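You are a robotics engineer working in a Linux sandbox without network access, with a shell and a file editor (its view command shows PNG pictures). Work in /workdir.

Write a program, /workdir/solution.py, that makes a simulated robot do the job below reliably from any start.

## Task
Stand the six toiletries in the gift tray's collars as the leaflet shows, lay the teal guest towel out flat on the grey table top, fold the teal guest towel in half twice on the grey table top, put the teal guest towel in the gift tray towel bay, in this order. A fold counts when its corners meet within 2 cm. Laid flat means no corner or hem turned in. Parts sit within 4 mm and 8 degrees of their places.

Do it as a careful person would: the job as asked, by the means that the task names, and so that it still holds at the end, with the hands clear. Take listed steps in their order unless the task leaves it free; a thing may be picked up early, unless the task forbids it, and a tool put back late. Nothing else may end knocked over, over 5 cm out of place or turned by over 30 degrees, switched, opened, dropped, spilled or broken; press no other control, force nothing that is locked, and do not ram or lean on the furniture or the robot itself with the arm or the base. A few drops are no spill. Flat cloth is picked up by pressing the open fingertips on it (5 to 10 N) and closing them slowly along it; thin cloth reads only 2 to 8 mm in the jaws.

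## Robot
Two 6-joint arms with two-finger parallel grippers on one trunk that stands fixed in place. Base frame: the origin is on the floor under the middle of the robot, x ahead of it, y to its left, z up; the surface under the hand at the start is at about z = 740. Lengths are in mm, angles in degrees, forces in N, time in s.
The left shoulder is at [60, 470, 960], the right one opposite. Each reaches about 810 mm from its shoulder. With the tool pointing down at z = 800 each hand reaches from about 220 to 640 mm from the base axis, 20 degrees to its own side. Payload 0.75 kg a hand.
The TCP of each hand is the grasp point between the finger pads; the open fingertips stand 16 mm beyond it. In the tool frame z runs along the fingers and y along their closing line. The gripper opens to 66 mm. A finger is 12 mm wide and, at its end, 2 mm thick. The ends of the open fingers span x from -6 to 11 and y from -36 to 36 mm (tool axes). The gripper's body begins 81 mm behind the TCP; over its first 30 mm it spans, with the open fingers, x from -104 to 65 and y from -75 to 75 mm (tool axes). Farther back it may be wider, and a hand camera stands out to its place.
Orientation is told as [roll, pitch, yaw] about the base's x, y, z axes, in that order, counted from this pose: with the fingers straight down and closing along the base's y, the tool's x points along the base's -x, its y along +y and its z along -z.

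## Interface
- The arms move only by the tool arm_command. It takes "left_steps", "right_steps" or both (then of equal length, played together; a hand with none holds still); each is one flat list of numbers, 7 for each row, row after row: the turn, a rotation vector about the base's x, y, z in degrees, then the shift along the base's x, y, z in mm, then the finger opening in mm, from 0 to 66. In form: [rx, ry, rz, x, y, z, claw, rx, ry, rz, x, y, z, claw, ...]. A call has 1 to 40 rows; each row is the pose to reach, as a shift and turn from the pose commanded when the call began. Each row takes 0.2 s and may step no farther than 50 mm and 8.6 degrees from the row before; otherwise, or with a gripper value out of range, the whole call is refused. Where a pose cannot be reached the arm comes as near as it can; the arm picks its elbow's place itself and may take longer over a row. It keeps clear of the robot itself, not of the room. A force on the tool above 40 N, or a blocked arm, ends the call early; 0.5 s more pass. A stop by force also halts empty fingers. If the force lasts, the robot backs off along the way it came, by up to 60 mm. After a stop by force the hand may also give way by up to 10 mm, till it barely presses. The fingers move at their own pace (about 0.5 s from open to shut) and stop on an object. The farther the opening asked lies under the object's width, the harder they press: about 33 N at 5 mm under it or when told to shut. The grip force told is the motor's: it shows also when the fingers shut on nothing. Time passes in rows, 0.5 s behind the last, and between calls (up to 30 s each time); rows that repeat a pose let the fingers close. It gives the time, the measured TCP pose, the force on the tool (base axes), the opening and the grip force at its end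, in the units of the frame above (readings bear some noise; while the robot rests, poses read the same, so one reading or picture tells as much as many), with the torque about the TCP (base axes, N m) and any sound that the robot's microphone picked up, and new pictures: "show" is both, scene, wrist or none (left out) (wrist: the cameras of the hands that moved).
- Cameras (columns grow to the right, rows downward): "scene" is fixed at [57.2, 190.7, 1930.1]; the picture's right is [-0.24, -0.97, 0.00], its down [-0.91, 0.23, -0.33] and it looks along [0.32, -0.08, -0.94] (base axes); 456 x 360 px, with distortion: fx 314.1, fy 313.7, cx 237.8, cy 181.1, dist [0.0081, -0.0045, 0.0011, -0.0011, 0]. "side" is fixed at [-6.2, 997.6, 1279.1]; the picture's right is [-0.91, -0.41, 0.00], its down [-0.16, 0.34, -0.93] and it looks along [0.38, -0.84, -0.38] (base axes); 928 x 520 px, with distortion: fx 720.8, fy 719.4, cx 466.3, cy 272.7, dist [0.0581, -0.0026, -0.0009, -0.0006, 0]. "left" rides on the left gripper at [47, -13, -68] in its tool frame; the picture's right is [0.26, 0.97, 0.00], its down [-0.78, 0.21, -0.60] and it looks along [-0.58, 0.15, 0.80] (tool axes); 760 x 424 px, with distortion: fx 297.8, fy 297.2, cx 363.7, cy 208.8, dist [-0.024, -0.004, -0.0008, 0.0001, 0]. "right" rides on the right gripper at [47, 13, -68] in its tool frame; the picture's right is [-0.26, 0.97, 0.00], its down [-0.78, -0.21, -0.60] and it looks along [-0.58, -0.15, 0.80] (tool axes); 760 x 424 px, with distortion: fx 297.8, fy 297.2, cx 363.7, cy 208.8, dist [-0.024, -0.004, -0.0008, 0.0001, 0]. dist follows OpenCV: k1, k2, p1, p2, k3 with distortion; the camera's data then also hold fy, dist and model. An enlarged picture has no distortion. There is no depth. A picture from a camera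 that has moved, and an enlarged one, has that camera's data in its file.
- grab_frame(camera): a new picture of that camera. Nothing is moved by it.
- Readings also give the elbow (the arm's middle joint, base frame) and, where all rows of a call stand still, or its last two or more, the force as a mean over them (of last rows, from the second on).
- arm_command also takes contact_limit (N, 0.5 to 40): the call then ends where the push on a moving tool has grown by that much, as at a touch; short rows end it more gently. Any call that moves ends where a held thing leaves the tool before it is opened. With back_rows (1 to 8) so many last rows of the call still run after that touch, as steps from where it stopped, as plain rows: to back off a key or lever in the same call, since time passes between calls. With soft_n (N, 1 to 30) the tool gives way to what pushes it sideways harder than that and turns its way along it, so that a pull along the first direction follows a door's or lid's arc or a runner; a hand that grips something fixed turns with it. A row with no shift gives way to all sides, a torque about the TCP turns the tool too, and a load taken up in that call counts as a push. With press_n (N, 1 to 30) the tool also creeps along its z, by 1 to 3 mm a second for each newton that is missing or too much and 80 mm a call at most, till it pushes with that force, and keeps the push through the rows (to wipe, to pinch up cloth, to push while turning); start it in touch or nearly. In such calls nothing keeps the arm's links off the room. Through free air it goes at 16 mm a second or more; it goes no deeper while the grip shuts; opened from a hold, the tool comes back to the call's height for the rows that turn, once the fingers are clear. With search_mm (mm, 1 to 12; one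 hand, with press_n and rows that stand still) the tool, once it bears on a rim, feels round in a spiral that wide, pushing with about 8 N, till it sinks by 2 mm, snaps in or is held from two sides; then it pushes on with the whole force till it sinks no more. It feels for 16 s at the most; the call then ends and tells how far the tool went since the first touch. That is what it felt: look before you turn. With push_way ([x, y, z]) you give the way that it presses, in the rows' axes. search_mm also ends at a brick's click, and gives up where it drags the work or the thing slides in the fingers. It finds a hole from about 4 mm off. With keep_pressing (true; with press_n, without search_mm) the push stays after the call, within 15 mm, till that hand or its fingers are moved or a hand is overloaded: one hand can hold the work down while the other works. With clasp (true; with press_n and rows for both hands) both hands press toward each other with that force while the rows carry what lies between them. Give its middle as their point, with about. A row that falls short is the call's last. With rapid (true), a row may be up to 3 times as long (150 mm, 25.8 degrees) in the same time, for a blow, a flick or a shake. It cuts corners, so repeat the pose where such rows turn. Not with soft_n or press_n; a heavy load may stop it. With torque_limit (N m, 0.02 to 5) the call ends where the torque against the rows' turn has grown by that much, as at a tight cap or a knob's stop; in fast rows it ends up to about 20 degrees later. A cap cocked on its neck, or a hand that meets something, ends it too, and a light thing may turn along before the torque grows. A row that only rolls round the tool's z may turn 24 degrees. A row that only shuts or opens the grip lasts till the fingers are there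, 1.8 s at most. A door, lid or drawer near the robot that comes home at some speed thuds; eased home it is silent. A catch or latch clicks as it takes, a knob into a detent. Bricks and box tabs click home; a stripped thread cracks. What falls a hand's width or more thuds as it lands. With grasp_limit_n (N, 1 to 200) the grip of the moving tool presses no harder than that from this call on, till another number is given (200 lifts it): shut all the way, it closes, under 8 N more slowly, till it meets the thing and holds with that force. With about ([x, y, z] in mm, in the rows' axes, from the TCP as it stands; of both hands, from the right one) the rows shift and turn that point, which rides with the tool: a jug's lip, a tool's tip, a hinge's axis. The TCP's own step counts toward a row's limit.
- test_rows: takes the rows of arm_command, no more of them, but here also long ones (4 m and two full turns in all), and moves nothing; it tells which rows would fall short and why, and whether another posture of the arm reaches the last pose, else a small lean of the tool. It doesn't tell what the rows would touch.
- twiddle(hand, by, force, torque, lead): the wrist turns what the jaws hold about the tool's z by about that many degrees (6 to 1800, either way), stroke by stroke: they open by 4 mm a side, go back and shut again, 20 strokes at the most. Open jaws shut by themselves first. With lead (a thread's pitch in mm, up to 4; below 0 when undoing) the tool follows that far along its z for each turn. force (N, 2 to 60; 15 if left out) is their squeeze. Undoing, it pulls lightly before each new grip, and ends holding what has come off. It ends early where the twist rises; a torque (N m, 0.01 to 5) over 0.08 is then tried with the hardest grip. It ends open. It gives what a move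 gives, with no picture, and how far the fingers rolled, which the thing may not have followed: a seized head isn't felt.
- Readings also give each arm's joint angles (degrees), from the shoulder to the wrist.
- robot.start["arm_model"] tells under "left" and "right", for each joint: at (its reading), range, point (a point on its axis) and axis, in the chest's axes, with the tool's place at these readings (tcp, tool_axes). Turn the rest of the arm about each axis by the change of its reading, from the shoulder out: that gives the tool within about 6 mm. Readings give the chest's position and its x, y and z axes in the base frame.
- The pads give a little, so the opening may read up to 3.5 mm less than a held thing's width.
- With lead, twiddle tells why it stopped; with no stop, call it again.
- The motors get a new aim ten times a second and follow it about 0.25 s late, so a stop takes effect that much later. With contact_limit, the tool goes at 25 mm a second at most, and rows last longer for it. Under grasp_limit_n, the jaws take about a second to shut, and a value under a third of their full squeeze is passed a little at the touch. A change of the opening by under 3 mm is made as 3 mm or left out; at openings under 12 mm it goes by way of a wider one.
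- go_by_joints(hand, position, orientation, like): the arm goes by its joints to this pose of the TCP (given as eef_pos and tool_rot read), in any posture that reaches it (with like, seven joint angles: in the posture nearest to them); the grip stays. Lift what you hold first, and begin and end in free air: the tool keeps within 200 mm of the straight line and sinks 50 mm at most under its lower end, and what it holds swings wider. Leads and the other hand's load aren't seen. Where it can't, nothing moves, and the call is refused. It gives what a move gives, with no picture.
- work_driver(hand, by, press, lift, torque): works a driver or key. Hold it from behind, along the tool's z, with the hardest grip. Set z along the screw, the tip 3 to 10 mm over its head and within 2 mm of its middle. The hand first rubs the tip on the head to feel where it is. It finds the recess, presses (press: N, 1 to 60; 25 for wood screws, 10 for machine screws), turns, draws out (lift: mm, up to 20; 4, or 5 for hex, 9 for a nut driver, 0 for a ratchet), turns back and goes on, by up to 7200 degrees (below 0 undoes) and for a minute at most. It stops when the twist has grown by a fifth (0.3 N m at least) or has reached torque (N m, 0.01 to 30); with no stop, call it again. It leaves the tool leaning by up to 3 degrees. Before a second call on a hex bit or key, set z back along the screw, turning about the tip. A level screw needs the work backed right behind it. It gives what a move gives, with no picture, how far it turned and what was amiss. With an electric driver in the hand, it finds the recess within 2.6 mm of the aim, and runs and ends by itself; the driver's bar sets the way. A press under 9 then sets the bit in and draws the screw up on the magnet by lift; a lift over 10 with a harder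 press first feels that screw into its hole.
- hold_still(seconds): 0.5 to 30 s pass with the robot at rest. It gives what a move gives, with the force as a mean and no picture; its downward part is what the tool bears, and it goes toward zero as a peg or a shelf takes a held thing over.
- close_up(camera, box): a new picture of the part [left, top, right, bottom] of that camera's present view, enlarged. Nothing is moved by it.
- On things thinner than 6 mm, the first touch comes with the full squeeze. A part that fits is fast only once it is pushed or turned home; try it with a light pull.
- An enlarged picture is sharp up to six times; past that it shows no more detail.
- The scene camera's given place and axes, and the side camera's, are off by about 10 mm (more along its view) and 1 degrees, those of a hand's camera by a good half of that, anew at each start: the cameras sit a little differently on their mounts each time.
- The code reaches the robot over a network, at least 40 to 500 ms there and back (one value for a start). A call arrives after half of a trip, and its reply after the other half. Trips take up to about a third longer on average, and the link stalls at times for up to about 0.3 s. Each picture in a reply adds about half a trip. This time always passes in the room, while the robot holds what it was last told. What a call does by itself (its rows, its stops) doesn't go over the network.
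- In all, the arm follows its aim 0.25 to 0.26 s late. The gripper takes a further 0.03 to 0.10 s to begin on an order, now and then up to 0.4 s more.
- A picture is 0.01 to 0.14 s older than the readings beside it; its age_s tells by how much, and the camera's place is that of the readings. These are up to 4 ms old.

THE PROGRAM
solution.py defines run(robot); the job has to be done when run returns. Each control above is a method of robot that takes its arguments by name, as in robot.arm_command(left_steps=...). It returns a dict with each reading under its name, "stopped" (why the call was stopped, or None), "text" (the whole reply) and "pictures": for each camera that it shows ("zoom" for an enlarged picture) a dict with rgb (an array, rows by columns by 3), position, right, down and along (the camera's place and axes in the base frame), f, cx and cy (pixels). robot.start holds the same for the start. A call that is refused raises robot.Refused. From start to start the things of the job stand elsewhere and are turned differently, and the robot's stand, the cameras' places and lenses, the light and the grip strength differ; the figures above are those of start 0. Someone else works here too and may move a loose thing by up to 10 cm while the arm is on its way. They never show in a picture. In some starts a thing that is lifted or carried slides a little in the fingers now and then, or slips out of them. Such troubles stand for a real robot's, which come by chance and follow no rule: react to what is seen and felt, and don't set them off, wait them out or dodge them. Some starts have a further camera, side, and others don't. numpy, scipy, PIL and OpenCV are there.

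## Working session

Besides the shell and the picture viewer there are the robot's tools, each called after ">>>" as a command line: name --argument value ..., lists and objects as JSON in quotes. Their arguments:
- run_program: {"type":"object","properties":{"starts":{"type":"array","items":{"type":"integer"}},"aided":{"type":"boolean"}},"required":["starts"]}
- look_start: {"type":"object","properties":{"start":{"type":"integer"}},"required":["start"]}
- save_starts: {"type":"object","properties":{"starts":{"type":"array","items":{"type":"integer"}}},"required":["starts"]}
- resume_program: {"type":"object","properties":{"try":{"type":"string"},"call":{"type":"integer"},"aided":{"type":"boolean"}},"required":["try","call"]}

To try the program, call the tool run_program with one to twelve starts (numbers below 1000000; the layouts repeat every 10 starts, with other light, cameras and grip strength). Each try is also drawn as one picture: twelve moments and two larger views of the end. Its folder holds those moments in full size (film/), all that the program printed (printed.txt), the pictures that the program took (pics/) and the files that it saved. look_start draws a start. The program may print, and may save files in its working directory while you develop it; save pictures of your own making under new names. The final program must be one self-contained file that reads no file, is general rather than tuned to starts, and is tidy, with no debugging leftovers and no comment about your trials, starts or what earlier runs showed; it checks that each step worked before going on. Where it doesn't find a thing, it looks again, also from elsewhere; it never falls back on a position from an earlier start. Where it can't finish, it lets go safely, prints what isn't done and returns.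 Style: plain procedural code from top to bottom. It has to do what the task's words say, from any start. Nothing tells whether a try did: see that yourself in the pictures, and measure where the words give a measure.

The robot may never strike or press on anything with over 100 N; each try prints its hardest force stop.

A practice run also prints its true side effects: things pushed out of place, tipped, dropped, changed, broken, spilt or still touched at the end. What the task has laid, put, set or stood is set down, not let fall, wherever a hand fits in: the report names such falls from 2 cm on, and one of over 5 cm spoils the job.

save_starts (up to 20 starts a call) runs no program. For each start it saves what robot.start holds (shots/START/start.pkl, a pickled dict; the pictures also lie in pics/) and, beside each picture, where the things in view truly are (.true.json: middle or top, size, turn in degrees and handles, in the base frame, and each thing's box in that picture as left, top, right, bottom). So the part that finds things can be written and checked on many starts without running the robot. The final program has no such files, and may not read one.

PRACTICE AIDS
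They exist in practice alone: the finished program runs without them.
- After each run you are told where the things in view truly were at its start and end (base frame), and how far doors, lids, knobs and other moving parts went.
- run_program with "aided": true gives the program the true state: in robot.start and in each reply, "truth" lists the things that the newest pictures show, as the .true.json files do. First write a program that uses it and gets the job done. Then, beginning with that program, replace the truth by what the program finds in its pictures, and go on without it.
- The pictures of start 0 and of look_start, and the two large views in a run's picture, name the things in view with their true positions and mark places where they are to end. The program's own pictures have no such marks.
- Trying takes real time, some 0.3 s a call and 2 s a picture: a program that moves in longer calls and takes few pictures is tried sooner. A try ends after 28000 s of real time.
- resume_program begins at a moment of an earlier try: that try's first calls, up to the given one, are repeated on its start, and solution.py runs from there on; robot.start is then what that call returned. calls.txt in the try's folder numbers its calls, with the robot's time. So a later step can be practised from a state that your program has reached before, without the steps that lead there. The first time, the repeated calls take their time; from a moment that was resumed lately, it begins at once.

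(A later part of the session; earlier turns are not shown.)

```bash
cd /workdir && cat src/g_items.py
```

```text
# ---------------------------------------------------------------- handling the toiletries

FEELERS = np.array([[0, 0, 0], [-1.8, 0, 0], [1.8, 0, 0], [0, 1.5, 0], [0, -1.5, 0], [0, 0, 0], [-3.4, 0, 0],
                    [3.4, 0, 0], [-1.8, 1.3, 0], [1.8, -1.3, 0], [-1.8, -1.3, 0], [1.8, 1.3, 0]])  # aims after a miss


def span(name, pose, axes):
    """The item's width between the fingers of a hand with these axes."""
    return float(np.ptp(item_points(name) @ pose[1].T @ axes[:, 1]))


def gape(name, pose, axes):
    return min(66.0, span(name, pose, axes) + 26)


def hover(name, pose, hand_at):
    """The pose from which the hand comes down on the item, and sees it."""
    point, axes = hand_at
    clear = max(placed(pose, item_points(name))[:, 2].max() + 20, TABLE + 85)
    return point - unit(axes[:, 2] - Z) * (clear - point[2]) / -unit(axes[:, 2] - Z)[2] + 12 * axes[:, 0], axes


def reach_cost(hand, name, pose, hand_at, points):
    """How awkward it is for the open hand to be on the item like this; None if it cannot be."""
    spare = min(slack(hand, hand_at), slack(hand, hover(name, pose, hand_at)))
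    if spare < 3 or min(trunk_gap(hand, hand_at), trunk_gap(hand, hover(name, pose, hand_at))) < -10:
        return None
    boxes = hand_boxes(None, gape(name, pose, hand_at[1]))
    room = min(clearance(here, boxes, points) for here in (hand_at, hover(name, pose, hand_at)))
    if room < 3 or clearance(hand_at, [(boxes[0][0], PALM)], S["heap"]) < 3:
        return None
    failures = sum(length(step_between(hand_at, other)) < 25 for other in S["failed poses"])
    return (abs(read_joints(hand, hand_at)[5]) / 60 + max(0, 25 - room) / 5 + max(0, 15 - spare) / 6 + 6 * failures
            + max(0, 15 - clearance(hand_at, boxes, S["heap"])) / 5 + max(0, 15 - trunk_gap(hand, hand_at)) / 8)


def by_towel(name, pose):
    return (np.linalg.norm((S["heap"] - pose[0])[:, :2], axis=1) < ITEMS[name]["size"][0] / 2 + 30).any()


def grasps(hand, name, pose):
    """The poses in which the hand can take the item, as (cost, pose), the best first."""
    item, options = ITEMS[name], []
    if abs(pose[1][2, 2]) > 0.9:
        yaws = [(yaw, 0) for yaw in range(0, 360, 15)]
        if name == "soap":
            yaws = [(bearing(pose[1][:, 0]) + yaw, 7 * bool(yaw % 180)) for yaw in range(0, 360, 90)]
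        height = min(item["size"][2] - 12, 55) if by_towel(name, pose) else item["grip"]
        pad = middle_of(name, pose) + Z * (height + 6 - item["size"][2] / 2)
        tilts = ((20, 0), (8, 1), (32, 1.5)) if pose[1][2, 2] > 0 else ((45, 0), (30, 2))
        options = [(pad, attitude(yaw, tilt), cost + more) for yaw, more in yaws for tilt, cost in tilts]
    else:
        pad, head = placed(pose, Z * max(0.62 * item["size"][2], 33)), bearing(pose[1][:, 2])
        pad[2] = max(pad[2], placed(pose, item_points(name))[:, 2].min() + 12)
        options = [(pad, attitude(head + about, tilt), cost) for about, tilt, cost in
                   ((180, 45, 0), (0, -35, 0), (0, -25, 3), (180, 20, 12), (180, 0, 12), (0, 0, 12), (0, 20, 12))]
    found, points = [], obstacles(name, heap=False)
    for pad, axes, extra in options:
        hand_at = pad + 6 * axes[:, 2], axes
        cost = reach_cost(hand, name, pose, hand_at, points)
        if cost is not None:
            found.append((cost + extra, hand_at))
    return sorted(found, key=lambda entry: entry[0])


def around(name, pose, margin):
    half = np.array(ITEMS[name]["size"]) / 2 + margin
    return placed(pose, block((-half[0], half[0]), (-half[1], half[1]), (-margin / 2, 2 * half[2] - margin)))


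def hidden_by_items(view, but):
    """The pixels that items nearer to the camera than the one named may hide."""
    mask, eye = np.zeros(view["size"][::-1], bool), view["pose"][0]
    for name, pose in S["item"].items():
        in_front = but is None or length(pose[0] - eye) < length(S["item"][but][0] - eye)
        if name != but and in_front and ((around(name, pose, 0) - eye) @ view["pose"][1][:, 2]).max() > 30:
            mask |= grown(hull_mask(view, placed(pose, item_points(name))), 2 * scale_at(view, pose[0]))
    return mask


def examine(hand, name):
    """Look closely at the item where it is thought to be, or else around; tells whether it was made out."""
    known = S["item"][name]
    view = look(hand, around(name, known, 22))
    pose, share = fit_item(view, name, known, 8, [0.5, 0.5, 10, 8, 8, 2] if standing(known) else [3, 3, 10, 8, 8, 4],
                           hidden_by_items(view, name))
    if share < 0.55:
        view = look(hand)
        for lift in (0, 18, 36):
            if share < 0.55:
                fits = [recognise(view, name, place + lift * Z, pixels) for place, pixels in glimpses(view, name)[:2]]
                pose, share = max(fits + [(pose, share)], key=lambda fit: fit[1] - 0.003 * abs(fit[0][0][2] - TABLE))
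    if share > 0.25:
        S["item"][name] = band_down(view, pose) if name == "soap" else pose
    return share > 0.45


def feel_grip(hand, view):
    """Measure in the view how the held item now sits in the fingers; tells whether it was made out."""
    (name, grip), (face, hand_in_view) = S["held"][hand], S["face"]
    here = chain(view["pose"], hand_in_view)
    pose, match = track_face(view, name, chain(here, grip), face, here)
    if match > 0.35:
        S["held"][hand] = name, chain(inverse(here), pose)
        S["item"][name] = pose
    return match > 0.35


def still_holding(hand):
    """Whether the item is still between the fingers; if not, it is noted as lost."""
    name, grip = S["held"][hand]
    S["item"][name] = chain(hand_pose(hand), grip)
    if abs(opening(hand) + 1.5 - span(name, grip, np.eye(3))) < 6:
        return True
    del S["held"][hand]
    del S["item"][name]
    set_claws({hand: 66})
    return False


def upright(pose):
    return pose[0], turn(Z * bearing(pose[1][:, 0]))


def squared(name, grip):
    """The item's pose in the hand once the pads have squared and centred it."""
    up = unit(grip[1][:, 2] * [1, 0, 1])
    broadside = name == "soap" and abs(grip[1][1, 0]) > 0.7
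    return (middle_of(name, grip) * [1, 0, 1] - up * ITEMS[name]["size"][2] / 2,
            np.c_[np.cross(Y, up), Y, up] @ turn(Z * 90 * broadside))


def approach(hand, name):
    """Hover over the item until it is where it was thought to be; gives the pose to take it in, or None."""
    for _ in range(4):
        options = grasps(hand, name, S["item"][name])
        if not options:
            return None
        aimed_at, goal = S["item"][name], options[0][1]
        S["arm"][hand]["claw"] = gape(name, aimed_at, goal[1])
        travel(hand, hover(name, aimed_at, goal), pace=40)
        if length(hand_pose(hand)[0] - hover(name, aimed_at, goal)[0]) > 20:
            S["failed poses"].append(goal)
        seen = examine(hand, name)
        change = step_between(aimed_at, S["item"][name])
        like = [option for _, option in grasps(hand, name, S["item"][name])
                if length(turn_of(option[1] @ goal[1].T)) < 16]
        if seen and like and length(change[3:]) < 12 and length(change[:2]) < 10:
            return min(like, key=lambda option: length(turn_of(option[1] @ goal[1].T)))
    S["ruled out"].append((name, middle_of(name, S["item"].pop(name))))
    return None


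def pick(hand, name):
    """Take the item and lift it a little; tells whether the hand has it."""
    goal = approach(hand, name)
    if goal is None:
        return False
    settle({hand: hover(name, S["item"][name], goal)}, within=3)
    stopped = go(hand, goal, pace=14)
    settle({hand: goal}, within=2.5)
    pose, share = fit_item(look(hand, around(name, S["item"][name], 15)), name, S["item"][name], 5, [0.3, 0.3, 5, 4, 4, 1])
    off = (middle_of(name, pose) - middle_of(name, S["item"][name])) @ goal[1]
    if stopped or length(hand_pose(hand)[0] - goal[0]) > 7:
        S["failed poses"].append(goal)
    elif share > 0.35 and abs(off[0]) < 3.5 and abs(off[1]) < 6:
        gaping = S["arm"][hand]["claw"]
        set_claws({hand: 0}, rows=7)
        here = hand_pose(hand)
        grip = squared(name, chain(inverse(here), upright(pose) if standing(pose) else pose))
        with_cloth = opening(hand) > span(name, grip, np.eye(3)) - 0.6
        if not (with_cloth and by_towel(name, pose)):
            view, S["held"][hand] = look(hand), (name, grip)
            S["face"] = face_of(view, name, chain(here, grip)), chain(inverse(view["pose"]), here)
            go(hand, shifted(hand, 35 * Z), pace=18)
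            return still_holding(hand)
        S["failed poses"].append(goal)
        set_claws({hand: gaping}, rows=4)
    go(hand, hover(name, pose, hand_pose(hand)), pace=20)
    return False


def let_go(hand):
    """Open the fingers and draw them off the item."""
    name, grip = S["held"].pop(hand)
    here = hand_pose(hand)
    pose = S["item"][name] = chain(here, grip)
    set_claws({hand: min(66, opening(hand) + 17)}, rows=4)
    go(hand, hover(name, pose, here), pace=20)


def carry(hand, item_goal):
    """Take the held item to the pose; tells whether it is still held."""
    travel(hand, chain(item_goal, inverse(S["held"][hand][1])), pace=30)
    return still_holding(hand)


def free_spots(name, radius):
    """Bare places on the table, those first that both hands reach well and that have room around them."""
    near = S["tray"][0][0] - TRAY_HALF
    spots = block(np.arange(near + 10, near + 330, 15), np.arange(-300, 450, 15), (TABLE,))
    taken = np.r_[obstacles(name), placed(S["tray"], block(*[np.arange(-120, 121, 40)] * 2, (0,)))]
    room = np.array([np.linalg.norm(taken[:, :2] - spot[:2], axis=1).min() for spot in spots])
    reach = np.max([np.linalg.norm((spots - S["arm"][hand]["shoulder"])[:, :2], axis=1) for hand in HANDS], axis=0)
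    merit = np.minimum(room, 70) - 0.6 * np.maximum(reach - 590, 0) - 0.5 * np.maximum(max(near + 40, 290) - spots[:, 0], 0)
    return [spots[i] for i in np.argsort(-merit) if room[i] > radius + 14]


def set_down(hand):
    """Stand the held item on the table, or else lay it there, in such a way that the right hand can take it."""
    name, grip = S["held"][hand]
    points, best = obstacles(name, heap=False), (np.inf, None)
    stands_at = bearing(-grip[1][::-2, 2])
    tilts = [(wrap(stands_at + more), 15 * bool(more)) for more in (0, 90, -90) if abs(wrap(stands_at + more)) < 80]
    for rank, spot in enumerate(free_spots(name, ITEMS[name]["size"][0 if abs(stands_at) < 50 else 2] / 2)[::2]):
        if best[0] < 3 + rank / 3:
            break
        for tilt, extra in tilts:
            onward = None
            for yaw in range(0, 360, 15):
                axes = attitude(yaw, tilt) @ grip[1]
                pose = spot - at(middle_of(name, (0, axes)), (item_points(name) @ axes[2]).min()), axes
                cost = reach_cost(hand, name, pose, chain(pose, inverse(grip)), points)
                if cost is not None and cost + extra + rank / 3 < best[0]:
                    if onward is None or name == "soap" or extra:
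                        onward = min([entry[0] for entry in grasps("right", name, pose)] + [30])
                    best = min(best, (cost + extra + onward + rank / 3, pose), key=lambda entry: entry[0])
    if best[1] is None:
        raise GiveUp("there is no room to set the %s down" % name)
    point, axes = best[1]
    if not carry(hand, (point + 40 * Z, axes)):
        return
    feel_grip(hand, look(hand))
    for height in (30, 21, 13, 5, -2):
        if go(hand, chain((point + height * Z, axes), inverse(S["held"][hand][1])), pace=5) or force(hand)[2] > 9:
            break
    if still_holding(hand):
        let_go(hand)
        S["item"][name] = at(S["item"][name][0], point[2]), axes


def collar_pose(name, height=0.0):
    """The pose of an item that stands in its collar, or that high over it."""
    return chain(S["tray"], (np.array([COLLAR_ROW, COLLARS[S["collar"][name]][0], TRAY_FLOOR + height]), turn(Z * 90)))


def firm(firmness):
    """Whether a fit fixes the tray both along the table's x and along its y."""
    return np.diag(np.linalg.inv(firmness + np.diag([4] * 3 + [0.04] * 3)))[3:5].max() < 0.9


def follow_tray(view, doubt, firmly=False):
    """Take the tray's pose from the view; tells whether it was made out, and if asked, firmly both ways."""
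    hidden = hidden_by_items(view, None) | grown(tint(view["rgb"], TEAL, 2.0) > 0.06, 3)
    best = fit_tray(view, S["tray"], 0, hidden)
    for shift in (0 * Y, 6 * Y, -6 * Y, 14 * Y, -14 * Y):
        if best[1] < 0.88:
            other = fit_tray(view, chain(S["tray"], (shift, np.eye(3))), doubt, hidden)
            best = other if other[1] > best[1] + 0.04 and (firm(other[2]) or not shift.any()) else best
    pose, share, firmness = best
    if share < 0.58 or (firmly and not firm(firmness)):
        return False
    S["tray"] = pose
    S["item"].update({name: collar_pose(name) for name in S["packed"]})
    return True


def regain_tray():
    """Find the tray again from high above."""
    for yaw, aside in ((30, 0), (-20, 110), (70, -110), (10, -110), (50, 110)):
        axes = attitude(yaw, -5)
        travel("right", pose_to_see("right", S["tray"][0] + aside * axes[:, 1], axes, 440), pace=30)
        if "right" in S["held"] and not still_holding("right"):
            return
        view, last = look("right"), S["tray"]
        for guess in (last, search_tray(view) or last):
            S["tray"] = guess[0], turn(Z * wrap(bearing(guess[1][:, 0]) - bearing(last[1][:, 0]), 90)) @ last[1]
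            if follow_tray(view, 30, firmly=True):
                return
        S["tray"] = last
    raise GiveUp("the gift tray is no longer to be seen")


def sight_collar(hand):
    """Hold the item beside its collar and measure the tray; gives the view, or None if the item was lost."""
    name = S["held"][hand][0]
    for _ in range(3):
        for aside, firmly in (((20, -30, 0), True), ((35, -75, 0), True), ((-5, -50, 0), True), ((-45, -60, 20), True),
                              ((-30, 0, 0), False)):
            point, axes = collar_pose(name, 48)
            pose = point + S["tray"][1] @ aside, axes
            if clearance(chain(pose, inverse(S["held"][hand][1])), hand_boxes(hand, opening(hand)), obstacles()) > 3:
                if not carry(hand, pose):
                    return None
                view = look(hand)
                if follow_tray(view, 8, firmly):
                    return view
        regain_tray()
        if hand not in S["held"]:
            return None
    raise GiveUp("the collar of the %s cannot be seen" % name)


def lower_into_collar(hand, aside):
    """Bring the held item straight down into its collar, or back up if it meets the rim; tells whether it is in."""
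    name, grip = S["held"][hand]

    def over_rim(height):
        return chain(chain(collar_pose(name, COLLAR_RIM - TRAY_FLOOR + height), (aside, np.eye(3))), inverse(grip))

    for _ in range(5):
        settle({hand: over_rim(12)}, within=1.2)
        go(hand, over_rim(5), pace=4)
        if length((chain(hand_pose(hand), grip)[0] - chain(over_rim(5), grip)[0])[:2]) < 1.2:
            break
    free = max(force(hand)[2], 2)
    for height, lag, push in ((-5, 4, 3.5), (-11, 4.5, 5), (TRAY_FLOOR - COLLAR_RIM - 1, 7, 40)):
        go(hand, over_rim(height), pace=4)
        if hand_pose(hand)[0][2] - over_rim(height)[0][2] > lag or force(hand)[2] > free + push:
            go(hand, over_rim(20), pace=10)
            return False
    return True


def insert(hand):
    """Stand the held item in its collar, or else back on the table."""
    name, as_picked = S["held"][hand]
    for _ in range(7):
        view = sight_collar(hand)
        if view is None:
            return
        if not feel_grip(hand, view) or length(step_between(as_picked, S["held"][hand][1])[:3]) > 5:
            break
        go(hand, chain(collar_pose(name, 34), inverse(S["held"][hand][1])), pace=12)
        view, tray = look(hand), S["tray"]
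        if not still_holding(hand):
            return
        feel_grip(hand, view)
        if not follow_tray(view, 3) or length(S["tray"][0] - tray[0]) > 5:
            continue
        S["tray"] = nudged(tray, step_between(tray, S["tray"]) / 2)
        home = lower_into_collar(hand, FEELERS[S["misses"].count(name) % len(FEELERS)])
        if not still_holding(hand):
            return
        if home:
            let_go(hand)
            return
        S["misses"].append(name)
    set_down(hand)


def seated(view, name):
    """Whether the view shows the item standing in its collar."""
    place = collar_pose(name)
    collar = placed(place, np.r_[ITEMS[name]["body"] * [1.4, 1.4, 0], ITEMS[name]["body"] * [1.4, 1.4, 0] + 19 * Z])
    hidden = hull_mask(view, collar) | hull_mask(view, placed(S["tray"], block((DIVIDER + 4,), (-140, 140), (0, 31))))
    pose, share = fit_item(view, name, place, 3, [1.5, 1.5, 2, 2, 2, 2], hidden)
    top = Z * ITEMS[name]["size"][2]
    return share > 0.4 and length(placed(pose, top) - placed(place, top)) < 5


def check_collars(names):
    """Look at the row of collars from over the towel bay, and note which of these items stand in theirs."""
    doubtful = list(names)
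    for yaw, distance in ((15, 210), (-15, 240), (35, 190)):
        middle = np.mean([collar_pose(name, 30)[0] for name in doubtful], axis=0)
        axes = attitude(bearing(S["tray"][1][:, 0]) + yaw, 5)
        travel("right", raised(pose_to_see("right", middle, axes, distance), TABLE + 120), pace=30)
        view = look("right")
        if not follow_tray(view, 8):
            regain_tray()
            continue
        doubtful = [name for name in doubtful if not seated(look("right", around(name, collar_pose(name), 15)), name)]
        if not doubtful:
            break
    for name in names:
        if name in S["packed"]:
            S["packed"].remove(name)
        if name not in doubtful:
            S["packed"].append(name)
            S["item"][name] = collar_pose(name)


def search_item(name):
    """Look for a lost item from ever new standpoints."""
    first = 2 * len(S["ruled out"])
    for number in range(first, first + 10):
        park(HANDS[1 - number % 2])
        note_items([overview(HANDS[number % 2], number // 2)], [name])
        if name in S["item"]:
            return
    raise GiveUp("the %s is nowhere to be seen" % name)


def pack(name):
    """Bring one toiletry into its collar, by way of the table's middle if the right hand cannot reach it."""
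    for _ in range(12):
        if name not in S["item"]:
            search_item(name)
        pose = S["item"][name]
        costs = {hand: min([entry[0] for entry in grasps(hand, name, pose)] + [np.inf]) for hand in HANDS}
        hand = "right" if costs["right"] < min(costs["left"] + 5, np.inf) else "left"
        if costs[hand] == np.inf:
            S["ruled out"].append((name, middle_of(name, S["item"].pop(name))))
            continue
        if hand == "left":
            park("right")
        else:
            view = overview("left")
            note_items([view], [other for other in ITEMS if other not in S["packed"] and other != name])
        if not pick(hand, name):
            continue
        if hand == "left" or not standing(S["item"][name]) or opening(hand) > 46:
            set_down(hand)
            continue
        insert(hand)
        if name in S["item"] and length(S["item"][name][0] - collar_pose(name)[0]) < 15:
            check_collars([name])
            if name in S["packed"]:
                return
    raise GiveUp("the %s could not be stood in its collar" % name)
```

```bash
cd /workdir && cat src/b_vision.py src/e_room.py; cat dev.py; cat t63.py
```

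```text
# ---------------------------------------------------------------- pictures

FINGERTIPS = 3.8 * X  # the point between the visible ends of the fingers


def camera_pose(picture):
    u, _, v = np.linalg.svd(np.array([picture["right"], picture["down"], picture["along"]], float).T)
    return np.array(picture["position"], float), u @ v


def set_up_cameras(robot):
    S["camera"] = {}
    for name in ("scene",) + HANDS:
        picture = robot.start["pictures"][name]
        pose = camera_pose(picture)
        if name in HANDS:
            pose = chain(inverse(forward(name, joints_now(name))), pose)
        S["camera"][name] = dict(given=pose, error=np.zeros(6), lens=lens_of(picture), balance=np.ones(3),
                                 fingers=chain(inverse(pose), (FINGERTIPS, np.eye(3))))


def lens_of(picture):
    return dict(focus=np.array([picture["f"], picture.get("fy", picture["f"])]),
                middle=np.array([picture["cx"], picture["cy"]]),
                dist=np.array(picture.get("dist", np.zeros(5)), float),
                size=np.array(picture["rgb"].shape[1::-1]))


def lens_pose(name, q):
    """Where a camera really is; q is what the joints of a hand's camera read."""
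    camera = S["camera"][name]
    if name not in HANDS:
        return nudged(camera["given"], camera["error"])
    axes = turn(camera["error"][:3]) @ camera["given"][1]
    return chain(forward(name, q + S["arm"][name]["offsets"]), (FINGERTIPS - axes @ camera["fingers"][0], axes))


def view_of(name, picture):
    camera = S["camera"][name]
    q = joints(name, chain(camera_pose(picture), inverse(camera["given"]))) if name in HANDS else None
    rgb = cv2.GaussianBlur(picture["rgb"].astype(np.float32), (0, 0), 0.7)
    return dict(lens_of(picture), name=name, q=q, pose=lens_pose(name, q), raw=rgb,
                rgb=rgb * camera["balance"].astype(np.float32), opening=opening(name) if name in HANDS else None)


def look(name, points=None):
    """A new picture; with points, one that is enlarged as far as it can be to show them all."""
    if points is not None:
        lens = S["camera"][name]["lens"]
        pixels = project(dict(lens, pose=lens_pose(name, joints_now(name) if name in HANDS else None)), points)
        low, high = pixels.min(0), pixels.max(0)
        half = lens["size"] / 2 * max(((high - low) / lens["size"]).max(), 1 / 6)
        if (half < 0.45 * lens["size"]).all():
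            middle = np.clip((low + high) / 2, half, lens["size"] - half)
            box = [int(round(v)) for v in (*(middle - half), *(middle + half))]
            return view_of(name, S["robot"].close_up(camera=name, box=box)["pictures"]["zoom"])
    return view_of(name, S["robot"].grab_frame(camera=name)["pictures"][name])


def learn_balance(view):
    """Take the grey of the table for the camera's white."""
    pixels = view["raw"][::3, ::3].reshape(-1, 3)
    bright = pixels.max(1)
    grey = pixels[(bright > 70) & (bright < 245) & (np.ptp(pixels, axis=1) < 0.22 * bright)]
    if len(grey) > 500:
        S["camera"][view["name"]]["balance"] = np.median(grey.mean(1, keepdims=True) / grey, axis=0)
    view["rgb"] = view["raw"] * S["camera"][view["name"]]["balance"].astype(np.float32)


def project(view, points):
    local = (np.asarray(points, float) - view["pose"][0]) @ view["pose"][1]
    flat = local[..., :2] / np.maximum(local[..., 2:], 1.0)
    x, y = flat[..., 0], flat[..., 1]
    k1, k2, p1, p2, k3 = view["dist"]
    r2 = np.minimum(x * x + y * y, 3.0)
    gain = 1 + r2 * (k1 + r2 * (k2 + r2 * k3))
    bent = np.stack([x * gain + 2 * p1 * x * y + p2 * (r2 + 2 * x * x),
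                     y * gain + 2 * p2 * x * y + p1 * (r2 + 2 * y * y)], axis=-1)
    return view["middle"] + view["focus"] * bent


def on_level(view, pixels, z):
    """The points at height z that these pixels show."""
    (fx, fy), (cx, cy) = view["focus"], view["middle"]
    flat = cv2.undistortPoints(np.array(pixels, float).reshape(-1, 1, 2).copy(),
                               np.array([[fx, 0, cx], [0, fy, cy], [0, 0, 1]]), view["dist"])[:, 0]
    rays = np.c_[flat, np.ones(len(flat))] @ view["pose"][1].T
    points = view["pose"][0] + rays * (z - view["pose"][0][2]) / np.minimum(rays[:, 2:], -0.05)
    return points.reshape(np.shape(pixels)[:-1] + (3,))


def scale_at(view, points):
    """Pixels to the mm at these points."""
    return view["focus"][0] / np.maximum(20.0, (points - view["pose"][0]) @ view["pose"][1][:, 2])


def sample(image, pixels):
    """The image's values at rows of pixels; NaN outside it."""
    return cv2.remap(image, pixels.astype(np.float32), None, cv2.INTER_LINEAR,
                     borderMode=cv2.BORDER_CONSTANT, borderValue=(np.nan,) * 3)


def tint(rgb, hue, narrow=1.5):
    """How strongly each pixel shows the hue: 0 for grey and for other hues, 0.5 for a full colour."""
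    r, g, b = rgb[..., 0], rgb[..., 1], rgb[..., 2]
    total = r + g + b + 40
    u, v = (r - (g + b) / 2) / total, 0.866 * (g - b) / total
    cos, sin = np.cos(np.radians(hue)), np.sin(np.radians(hue))
    return np.maximum(u * cos + v * sin - narrow * np.abs(v * cos - u * sin), 0).astype(np.float32)


def brightness(rgb):
    return np.log(rgb.mean(-1) + 15).astype(np.float32)


def hull_mask(view, points):
    mask = np.zeros(view["size"][::-1], np.uint8)
    pixels = np.clip(project(view, points), -5000, 5000)
    cv2.fillConvexPoly(mask, cv2.convexHull(np.round(pixels * 8).astype(np.int32)), 1, shift=3)
    return mask.astype(bool)


def from_above(view, image, low, high, z, cell):
    """The image laid out over the level z from corner low to corner high; rows go along x, columns along y."""
    xs, ys = np.meshgrid(np.arange(low[0], high[0], cell), np.arange(low[1], high[1], cell), indexing="ij")
    return sample(image, project(view, np.dstack([xs, ys, np.full(xs.shape, z)])))


def grown(mask, pixels):
    size = 2 * int(round(pixels)) + 1
    return cv2.dilate(mask.astype(np.uint8), cv2.getStructuringElement(cv2.MORPH_ELLIPSE, (size, size))) > 0


# ---------------------------------------------------------------- fitting a known shape to its edges

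def find_edges(view, pose, edges, reach):
    """Look across each edge, up to reach mm either way, for the steepest drop of its image.
    edges is a list of (image, least drop, points, directions along, directions outward)."""
    found = []
    zoom = max(1.0, 0.5 * view["focus"][0] / S["camera"][view["name"]]["lens"]["focus"][0])
    for image, least, points, along, outward in edges:
        if len(points) == 0:
            continue
        world = placed(pose, points)
        pixels = project(view, world)
        tangent = unit(project(view, placed(pose, points + along)) - pixels)
        normal = tangent[:, ::-1] * [1, -1]
        normal *= np.sign(np.sum((project(view, placed(pose, points + outward)) - pixels) * normal, 1))[:, None]
        scale = scale_at(view, world)
        half = max(2.0 * zoom, reach * np.median(scale))
        offsets = np.arange(-half - 2 * zoom, half + 2.01 * zoom, 0.5 * zoom)
        profile = sample(image, pixels[:, None] + normal[:, None] * offsets[:, None])
        drop = np.nan_to_num(profile[:, :-4] - profile[:, 4:])
        offsets = offsets[2:-2]
        best = (drop * (1 - 0.4 * (offsets / half)**2)).argmax(1)
        rows, inner = np.arange(len(best)), np.clip(best, 2, len(offsets) - 3)
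        weights = np.maximum(drop[rows[:, None], inner[:, None] + np.arange(-2, 3)], 0)**2 + 1e-9
        offset = offsets[inner] + 0.5 * zoom * (weights @ np.arange(-2, 3)) / weights.sum(1)
        good = (drop[rows, best] > least) & (best == inner)
        seen = ~np.isnan(profile[:, len(offsets) // 2 + 2])
        found.append((points[good], (pixels + normal * offset[:, None])[good], (normal / scale[:, None])[good],
                      seen[seen]))
    return [np.concatenate(part) for part in zip(*found)]


def fit_edges(view, guess, outline, reaches, spread, within=0.8):
    """Fit a shape's pose to the picture. outline(pose) gives its edges, spread how far the guess
    may be off (three turns, three shifts). Returns the pose, the share of the visible outline that
    agrees with it, and how firmly the picture fixes each of the six."""
    step, share, firmness = np.zeros(6), 0.0, np.zeros((6, 6))
    for reach in reaches:
        pose = nudged(guess, step)
        points, targets, normals, seen = find_edges(view, pose, outline(pose), reach)
        if len(points) < 10:
            return pose, 0.0, np.zeros((6, 6))
        noise = max(0.4, reach / 3)

        def misfit(s):
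            return np.sum((project(view, placed(nudged(guess, s), points)) - targets) * normals, 1) / noise

        for _ in range(6):
            errors = misfit(step)
            slopes = np.stack([(misfit(step + 0.01 * e) - errors) / 0.01 for e in np.eye(6)], 1)
            weights = 1 / (1 + errors**2)**2
            firmness = slopes.T @ (slopes * weights[:, None])
            prior = np.diag(1 / np.square(spread))
            step = step - np.linalg.solve(firmness + prior, slopes.T @ (weights * errors) + prior @ step)
        share = np.sum(np.abs(misfit(step)) * noise < within) / max(len(seen), 30)
    return nudged(guess, step), share, firmness


def line_edges(a, b, outward, spacing=6.0):
    a, b = np.array(a, float), np.array(b, float)
    count = max(2, int(length(b - a) / spacing))
    points = a + (b - a) * ((np.arange(count) + 0.5) / count)[:, None]
    return points, np.tile(unit(b - a), (count, 1)), np.tile(outward, (count, 1)).astype(float)


def joined(edge_lists):
    return [np.concatenate(part) for part in zip(*edge_lists)]


def ring(radius, z, count=48):
    angles = np.arange(count) * 2 * np.pi / count
    return np.c_[radius * np.cos(angles), radius * np.sin(angles), np.full(count, z)]


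def block(xs, ys, zs):
    return np.array([[x, y, z] for x in xs for y in ys for z in zs], float)


def silhouette(view, pose, corners, spacing=2.0):
    """Edges around a convex shape, as the camera sees it."""
    order = cv2.convexHull(project(view, placed(pose, corners)).astype(np.float32), returnPoints=False)[:, 0]
    loop = corners[np.r_[order, order[0]]]
    way = np.r_[0, np.cumsum(np.linalg.norm(np.diff(loop, axis=0), axis=1))]
    marks = np.arange(spacing / 2, way[-1], spacing)
    index = np.searchsorted(way, marks) - 1
    along = unit(loop[index + 1] - loop[index])
    points = loop[index] + along * (marks - way[index])[:, None]
    return points, along, unit(points - corners.mean(0))


# ---------------------------------------------------------------- the fingers

FINGER_END = np.array([[11.3, 7, -25], [5.1, 0.5, 0], [5.1, 0, 0], [-5.1, 0, 0], [-9.6, 0, -25]])


def finger_edges(width):
    lines = []
    for side in (-1, 1):
        corners = (FINGER_END + Y * width / 2) * [1, side, 1]
        inside = np.array([0, side * (width / 2 + 3), -14])
        for a, b in ((0, 1), (2, 3), (3, 4)):
            lines.append(line_edges(corners[a], corners[b], unit((corners[a] + corners[b]) / 2 - inside), 1.0))
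    return joined(lines)


def find_fingers(hand, views):
    """Where the open fingertips are, seen from the hand's camera, and how well the pictures bear it out."""
    light = np.max([brightness(v["rgb"]) - np.percentile(brightness(v["rgb"]), 75) for v in views], axis=0)
    view = dict(views[0], pose=(np.zeros(3), np.eye(3)))
    guess = inverse(S["camera"][hand]["given"])
    points, _, outward = edges = finger_edges(opening(hand))
    steps = np.arange(-18, 19, 1.5)
    shifts = block(steps, steps, steps[::2])[:, None]
    soft = cv2.GaussianBlur(np.clip(light, -1.2, -0.3), (0, 0), 2)
    contrast = sum(sign * sample(soft, project(view, placed(guess, shifts + (points + sign * 2.5 * outward)[::4])))
                   for sign in (-1, 1))
    guess = placed(guess, shifts[np.nan_to_num(contrast).sum(1).argmax(), 0]), guess[1]
    dark = -np.minimum(light, -0.2).astype(np.float32)
    pose, share, _ = fit_edges(view, guess, lambda _: [(dark, 0.15, *edges)], (4, 2, 1, 1), [0.2] * 3 + [10] * 3)
    return pose, share


def behind_fingers(view):
    """The pixels of a view that the camera's own fingers hide."""
    mask = np.zeros(view["size"][::-1], bool)
    if view["name"] in HANDS:
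        end = np.r_[FINGER_END[1:4], FINGER_END[[1, 3]] + 2.8 * (FINGER_END[[0, 4]] - FINGER_END[[1, 3]])]
        end = np.r_[np.r_[end, end[3:] * [1, 0, 1]] + Y * view["opening"] / 2, end[3:] + 27 * Y]
        for side in (-1, 1):
            corners = (end * [1, side, 1])[:, None] + block((-1, 1), (-0.7, 1.5) if side > 0 else (-1.5, 0.7), (1,))
            mask |= hull_mask(view, placed(chain(view["pose"], S["camera"][view["name"]]["fingers"]),
                                           corners.reshape(-1, 3)))
    return mask


# ---------------------------------------------------------------- keeping clear

PALM = np.array([[(-104, -75, -127), (65, 75, -97)], [(-145, -75, -240), (65, 75, -127)],
                 [(30, -35, -100), (65, 35, -68)]], float)
FINGER = np.array([[(-9, 0, -20), (10, 6, 0)], [(-14, 0, -50), (18, 14, -20)], [(-23, 0, -97), (30, 28, -50)]], float)
PALM_CORNERS = np.concatenate([block(*box.T) for box in PALM])
PALM_SKIN = np.concatenate([block(*np.linspace(*box, 4).T) for box in PALM])
HAND_CORE = np.array([[x, side * y, z] for x, y, z in ((0, 22, -25), (0, 42, -115), (-35, 35, -195)) for side in (-1, 1)])


def hand_boxes(hand, width):
    """Boxes that enclose the hand and what it holds, in sets, each with its frame in the hand's."""
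    finger = FINGER + Y * width / 2
    sets = [((np.zeros(3), np.eye(3)), np.concatenate([PALM, finger, np.sort(finger * [1, -1, 1], axis=1)]))]
    if hand in S["held"]:
        name, grip = S["held"][hand]
        sets.append((grip, np.array([[item_points(name).min(0), item_points(name).max(0)]])))
    return sets


def obstacles(but=None, heap=True):
    """Points on all that stands on the table."""
    points = [leaflet_points(), placed(S["tray"], frame_edges(0, TRAY_HALF, TRAY_HALF, TRAY_RIM, 1, 12)[0])]
    for name, pose in S["item"].items():
        if name != but and name not in [held for held, _ in S["held"].values()]:
            skin = block(np.linspace(-26, 26, 6), (-12, 12), (70,)) if name == "soap" else item_points(name)[::4]
            points += [placed(pose, skin * [1, 1, share]) for share in (1, 0.75, 0.5, 0.2)]
    return np.concatenate(points + [S["heap"]] * heap)


def clearance(pose, boxes, points):
    """The least distance from the boxes at the pose to the points, and from the palm to the table."""
    least = placed(pose, PALM_CORNERS)[:, 2].min() - TABLE
    for frame, bounds in boxes:
        local = placed(inverse(chain(pose, frame)), points)
        local = local[np.abs(local).max(1) < 330]
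        gaps = np.maximum(np.maximum(bounds[:, :1] - local, local - bounds[:, 1:]), 0)
        least = min(least, np.sqrt(np.square(gaps).sum(-1).min(initial=1e4)))
    return least


def other_hand(hand):
    return placed(hand_pose(OTHER[hand]), PALM_SKIN)


def trunk_gap(hand, pose):
    """How much nearer the hand may come to the robot's own trunk, in front of it or above it."""
    core, palm = placed(forward(hand, read_joints(hand, pose)), HAND_CORE), placed(pose, PALM_CORNERS)
    return min(np.maximum(core[:, 0] - 218, core[:, 2] - 900).min(), np.maximum(palm[:, 0] - 135, palm[:, 2] - 960).min())


def raised(pose, z):
    return at(pose[0], max(z, pose[0][2])), pose[1]


def facing(hand, point):
    """The yaw of the hand when its arm points straight at the point."""
    return bearing(point - S["arm"][hand]["shoulder"])


def route_margin(hand, start, route, boxes, points):
    """The least clearance along the straight lines through the poses; negative if the arm cannot follow."""
    least, q = 100.0, read_joints(hand, start)
    for pose in route:
        step = step_between(start, pose)
        count = int(max(length(step[3:]) / 15, length(step[:3]) / 6)) + 1
        for i in range(1, count + 1):
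            here = nudged(start, step * i / count)
            q, before = read_joints(hand, here), q
            if slack(hand, here) < -1 or np.abs(q - before).max() > 40:
                return -1.0
            least = min(least, clearance(here, boxes, points), trunk_gap(hand, here) + 30)
        start = pose
    return least


def route_to(hand, goal):
    """The simplest way to the goal that keeps well clear of everything, or else the clearest."""
    start, boxes, points = hand_pose(hand), hand_boxes(hand, S["arm"][hand]["claw"]), np.r_[obstacles(), other_hand(hand)]
    wanted = min(30.0, *(0.9 * min(clearance(pose, boxes, points), trunk_gap(hand, pose) + 30) for pose in (start, goal)))
    swung = true_pose(hand, (joints_now(hand) + read_joints(hand, goal)) / 2)
    shoulder = S["arm"][hand]["shoulder"]
    near = shoulder + 360 * heading(facing(hand, swung[0])), attitude(facing(hand, swung[0]))
    routes = [[goal], [swung, goal]]
    for z in (890, 940, 1060):
        ends = raised(start, z), raised(goal, z)
        routes += [[ends[0], *middle, ends[1], goal] for middle in ([], [raised(swung, z)], [(at(near[0], z), near[1])])]
    margins = []
    for route in routes:
        margins.append(route_margin(hand, start, route, boxes, points))
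        if margins[-1] >= max(wanted, 1):
            break
    if max(margins) < 0 or clearance(goal, boxes, obstacles(heap=False)) <= 0:
        raise GiveUp("the %s hand has no clear way" % hand)
    return routes[len(margins) - 1 - int(np.argmax(margins[::-1]))]


def travel(hand, goal, **options):
    return go(hand, *route_to(hand, goal), **options)


def park(hand):
    """Take the hand out of the other's way and out of the pictures."""
    goal = at(S["arm"][hand]["shoulder"] + [235, 20 * SIDE[hand], 0], 1040), attitude(0)
    if length(hand_pose(hand)[0] - goal[0]) > 40:
        travel(hand, goal, pace=42)


def pose_to_see(hand, target, axes, distance):
    """The pose with these axes in which the hand's camera has the target just above the fingertips."""
    eye, lens_axes = S["camera"][hand]["given"]
    return target - axes @ (eye + distance * unit(lens_axes[:, 2] - 0.2 * lens_axes[:, 1])), axes
import pickle,types,sys,glob,time
exec(''.join(open(f).read() for f in sorted(glob.glob('/workdir/src/[a-y]_*.py'))))
np.set_printoptions(suppress=True,linewidth=200,precision=2)
def tr(r,name):
    for t in r.get('truth') or []:
        if t['name']==name: return t
def boot(start):
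    rb=types.SimpleNamespace(start=start); set_up_arms(rb); set_up_cameras(rb); return rb
def draw(view,sets,k=1):
    im=np.clip(view['rgb'],0,255).astype(np.uint8)[...,::-1].copy()
    if k!=1: im=cv2.resize(im,None,fx=k,fy=k,interpolation=cv2.INTER_CUBIC)
    for P,c in sets:
        if len(P)==0: continue
        for u in (project(view,P)+.5)*k-.5:
            if np.abs(u).max()<5000: cv2.circle(im,(int(u[0]*16),int(u[1]*16)),12,c,-1,cv2.LINE_AA,4)
    return im
from mont import mont
NAMES={'bath foam':'small bath foam bottle','soap':'rose soap carton','shower gel':'small shower gel bottle','bath oil':'bath oil vial','lip balm':'lip balm stick','body butter':'body butter jar','towel':'teal guest towel','tray':'gift tray','leaflet':'gift set leaflet'}
def load(run):
    K,s=pickle.load(open(f'/workdir/runs/{run}/keep.pkl','rb')); S.clear(); S.update(s)
    for k in K:
        k['raw']=k['u8'].astype(np.float32); k['rgb']=k['raw']*S['camera'][k['name']]['balance'].astype(np.float32)
    return K
import json
def state(run):
    S.clear(); S.update(pickle.load(open(f'/workdir/runs/{run}/state.pkl','rb')))
def pic(run,f,name=None,op=None):
    p=json.load(open(f'/workdir/runs/{run}/pics/{f}.json')); p['rgb']=cv2.imread(f'/workdir/runs/{run}/pics/{f}.png')[...,::-1].copy()
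    v=view_of(name or f.split('_')[1],p)
    if op is not None: v['opening']=op
    return v
exec(open('dev.py').read())
def setup(run,n):
    K,s=pickle.load(open(f'runs/{run}/keep.pkl','rb')); S.clear(); S.update(pickle.load(open(f'runs/{run}/state_{n}.pkl','rb')))
    return [k for k in K if k.get('n')==n and 'loop' in k][0]
k=setup('073_start37',691 if 0 else int(sys.argv[1])); loop=k['loop']; hems=oblong(loop)
ends, sides = [midway(loop, hem) for hem in hems[1::2]], [midway(loop, hem) for hem in hems[::2]]
along, middle = unit(ends[1]["point"] - ends[0]["point"]), (sides[0]["point"] + sides[1]["point"]) / 2
print(along,middle,S['leaflet'][0],bearing(S['leaflet'][1][:,0]),S['tray'][0],S['near edge'],S['left edge'])
for off in (0,10,20): print(off,[(round(c,1),round(bearing(-p[1][:,0])),round(np.degrees(np.arccos(-p[1][2,2])))) for c,p in pinches("left", dict(point=middle+off*X, inward=np.cross(along, Z)), 0, ALONG)])
k=setup('073_start36',int(sys.argv[2])); loop=k['loop']; print(k['C'],S['tray'][0],S['leaflet'][0],bearing(S['leaflet'][1][:,0]),S['near edge'],S['left edge'])
hem=max(hems_of(loop), key=lambda hem: hem["inward"][1]); spot=midway(loop,hem); print(spot['point'],hem['inward'],hem['length'])
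for a in (0,10,20): print(a,len(scoops(moved(spot,a*X,hem['inward']))))
```

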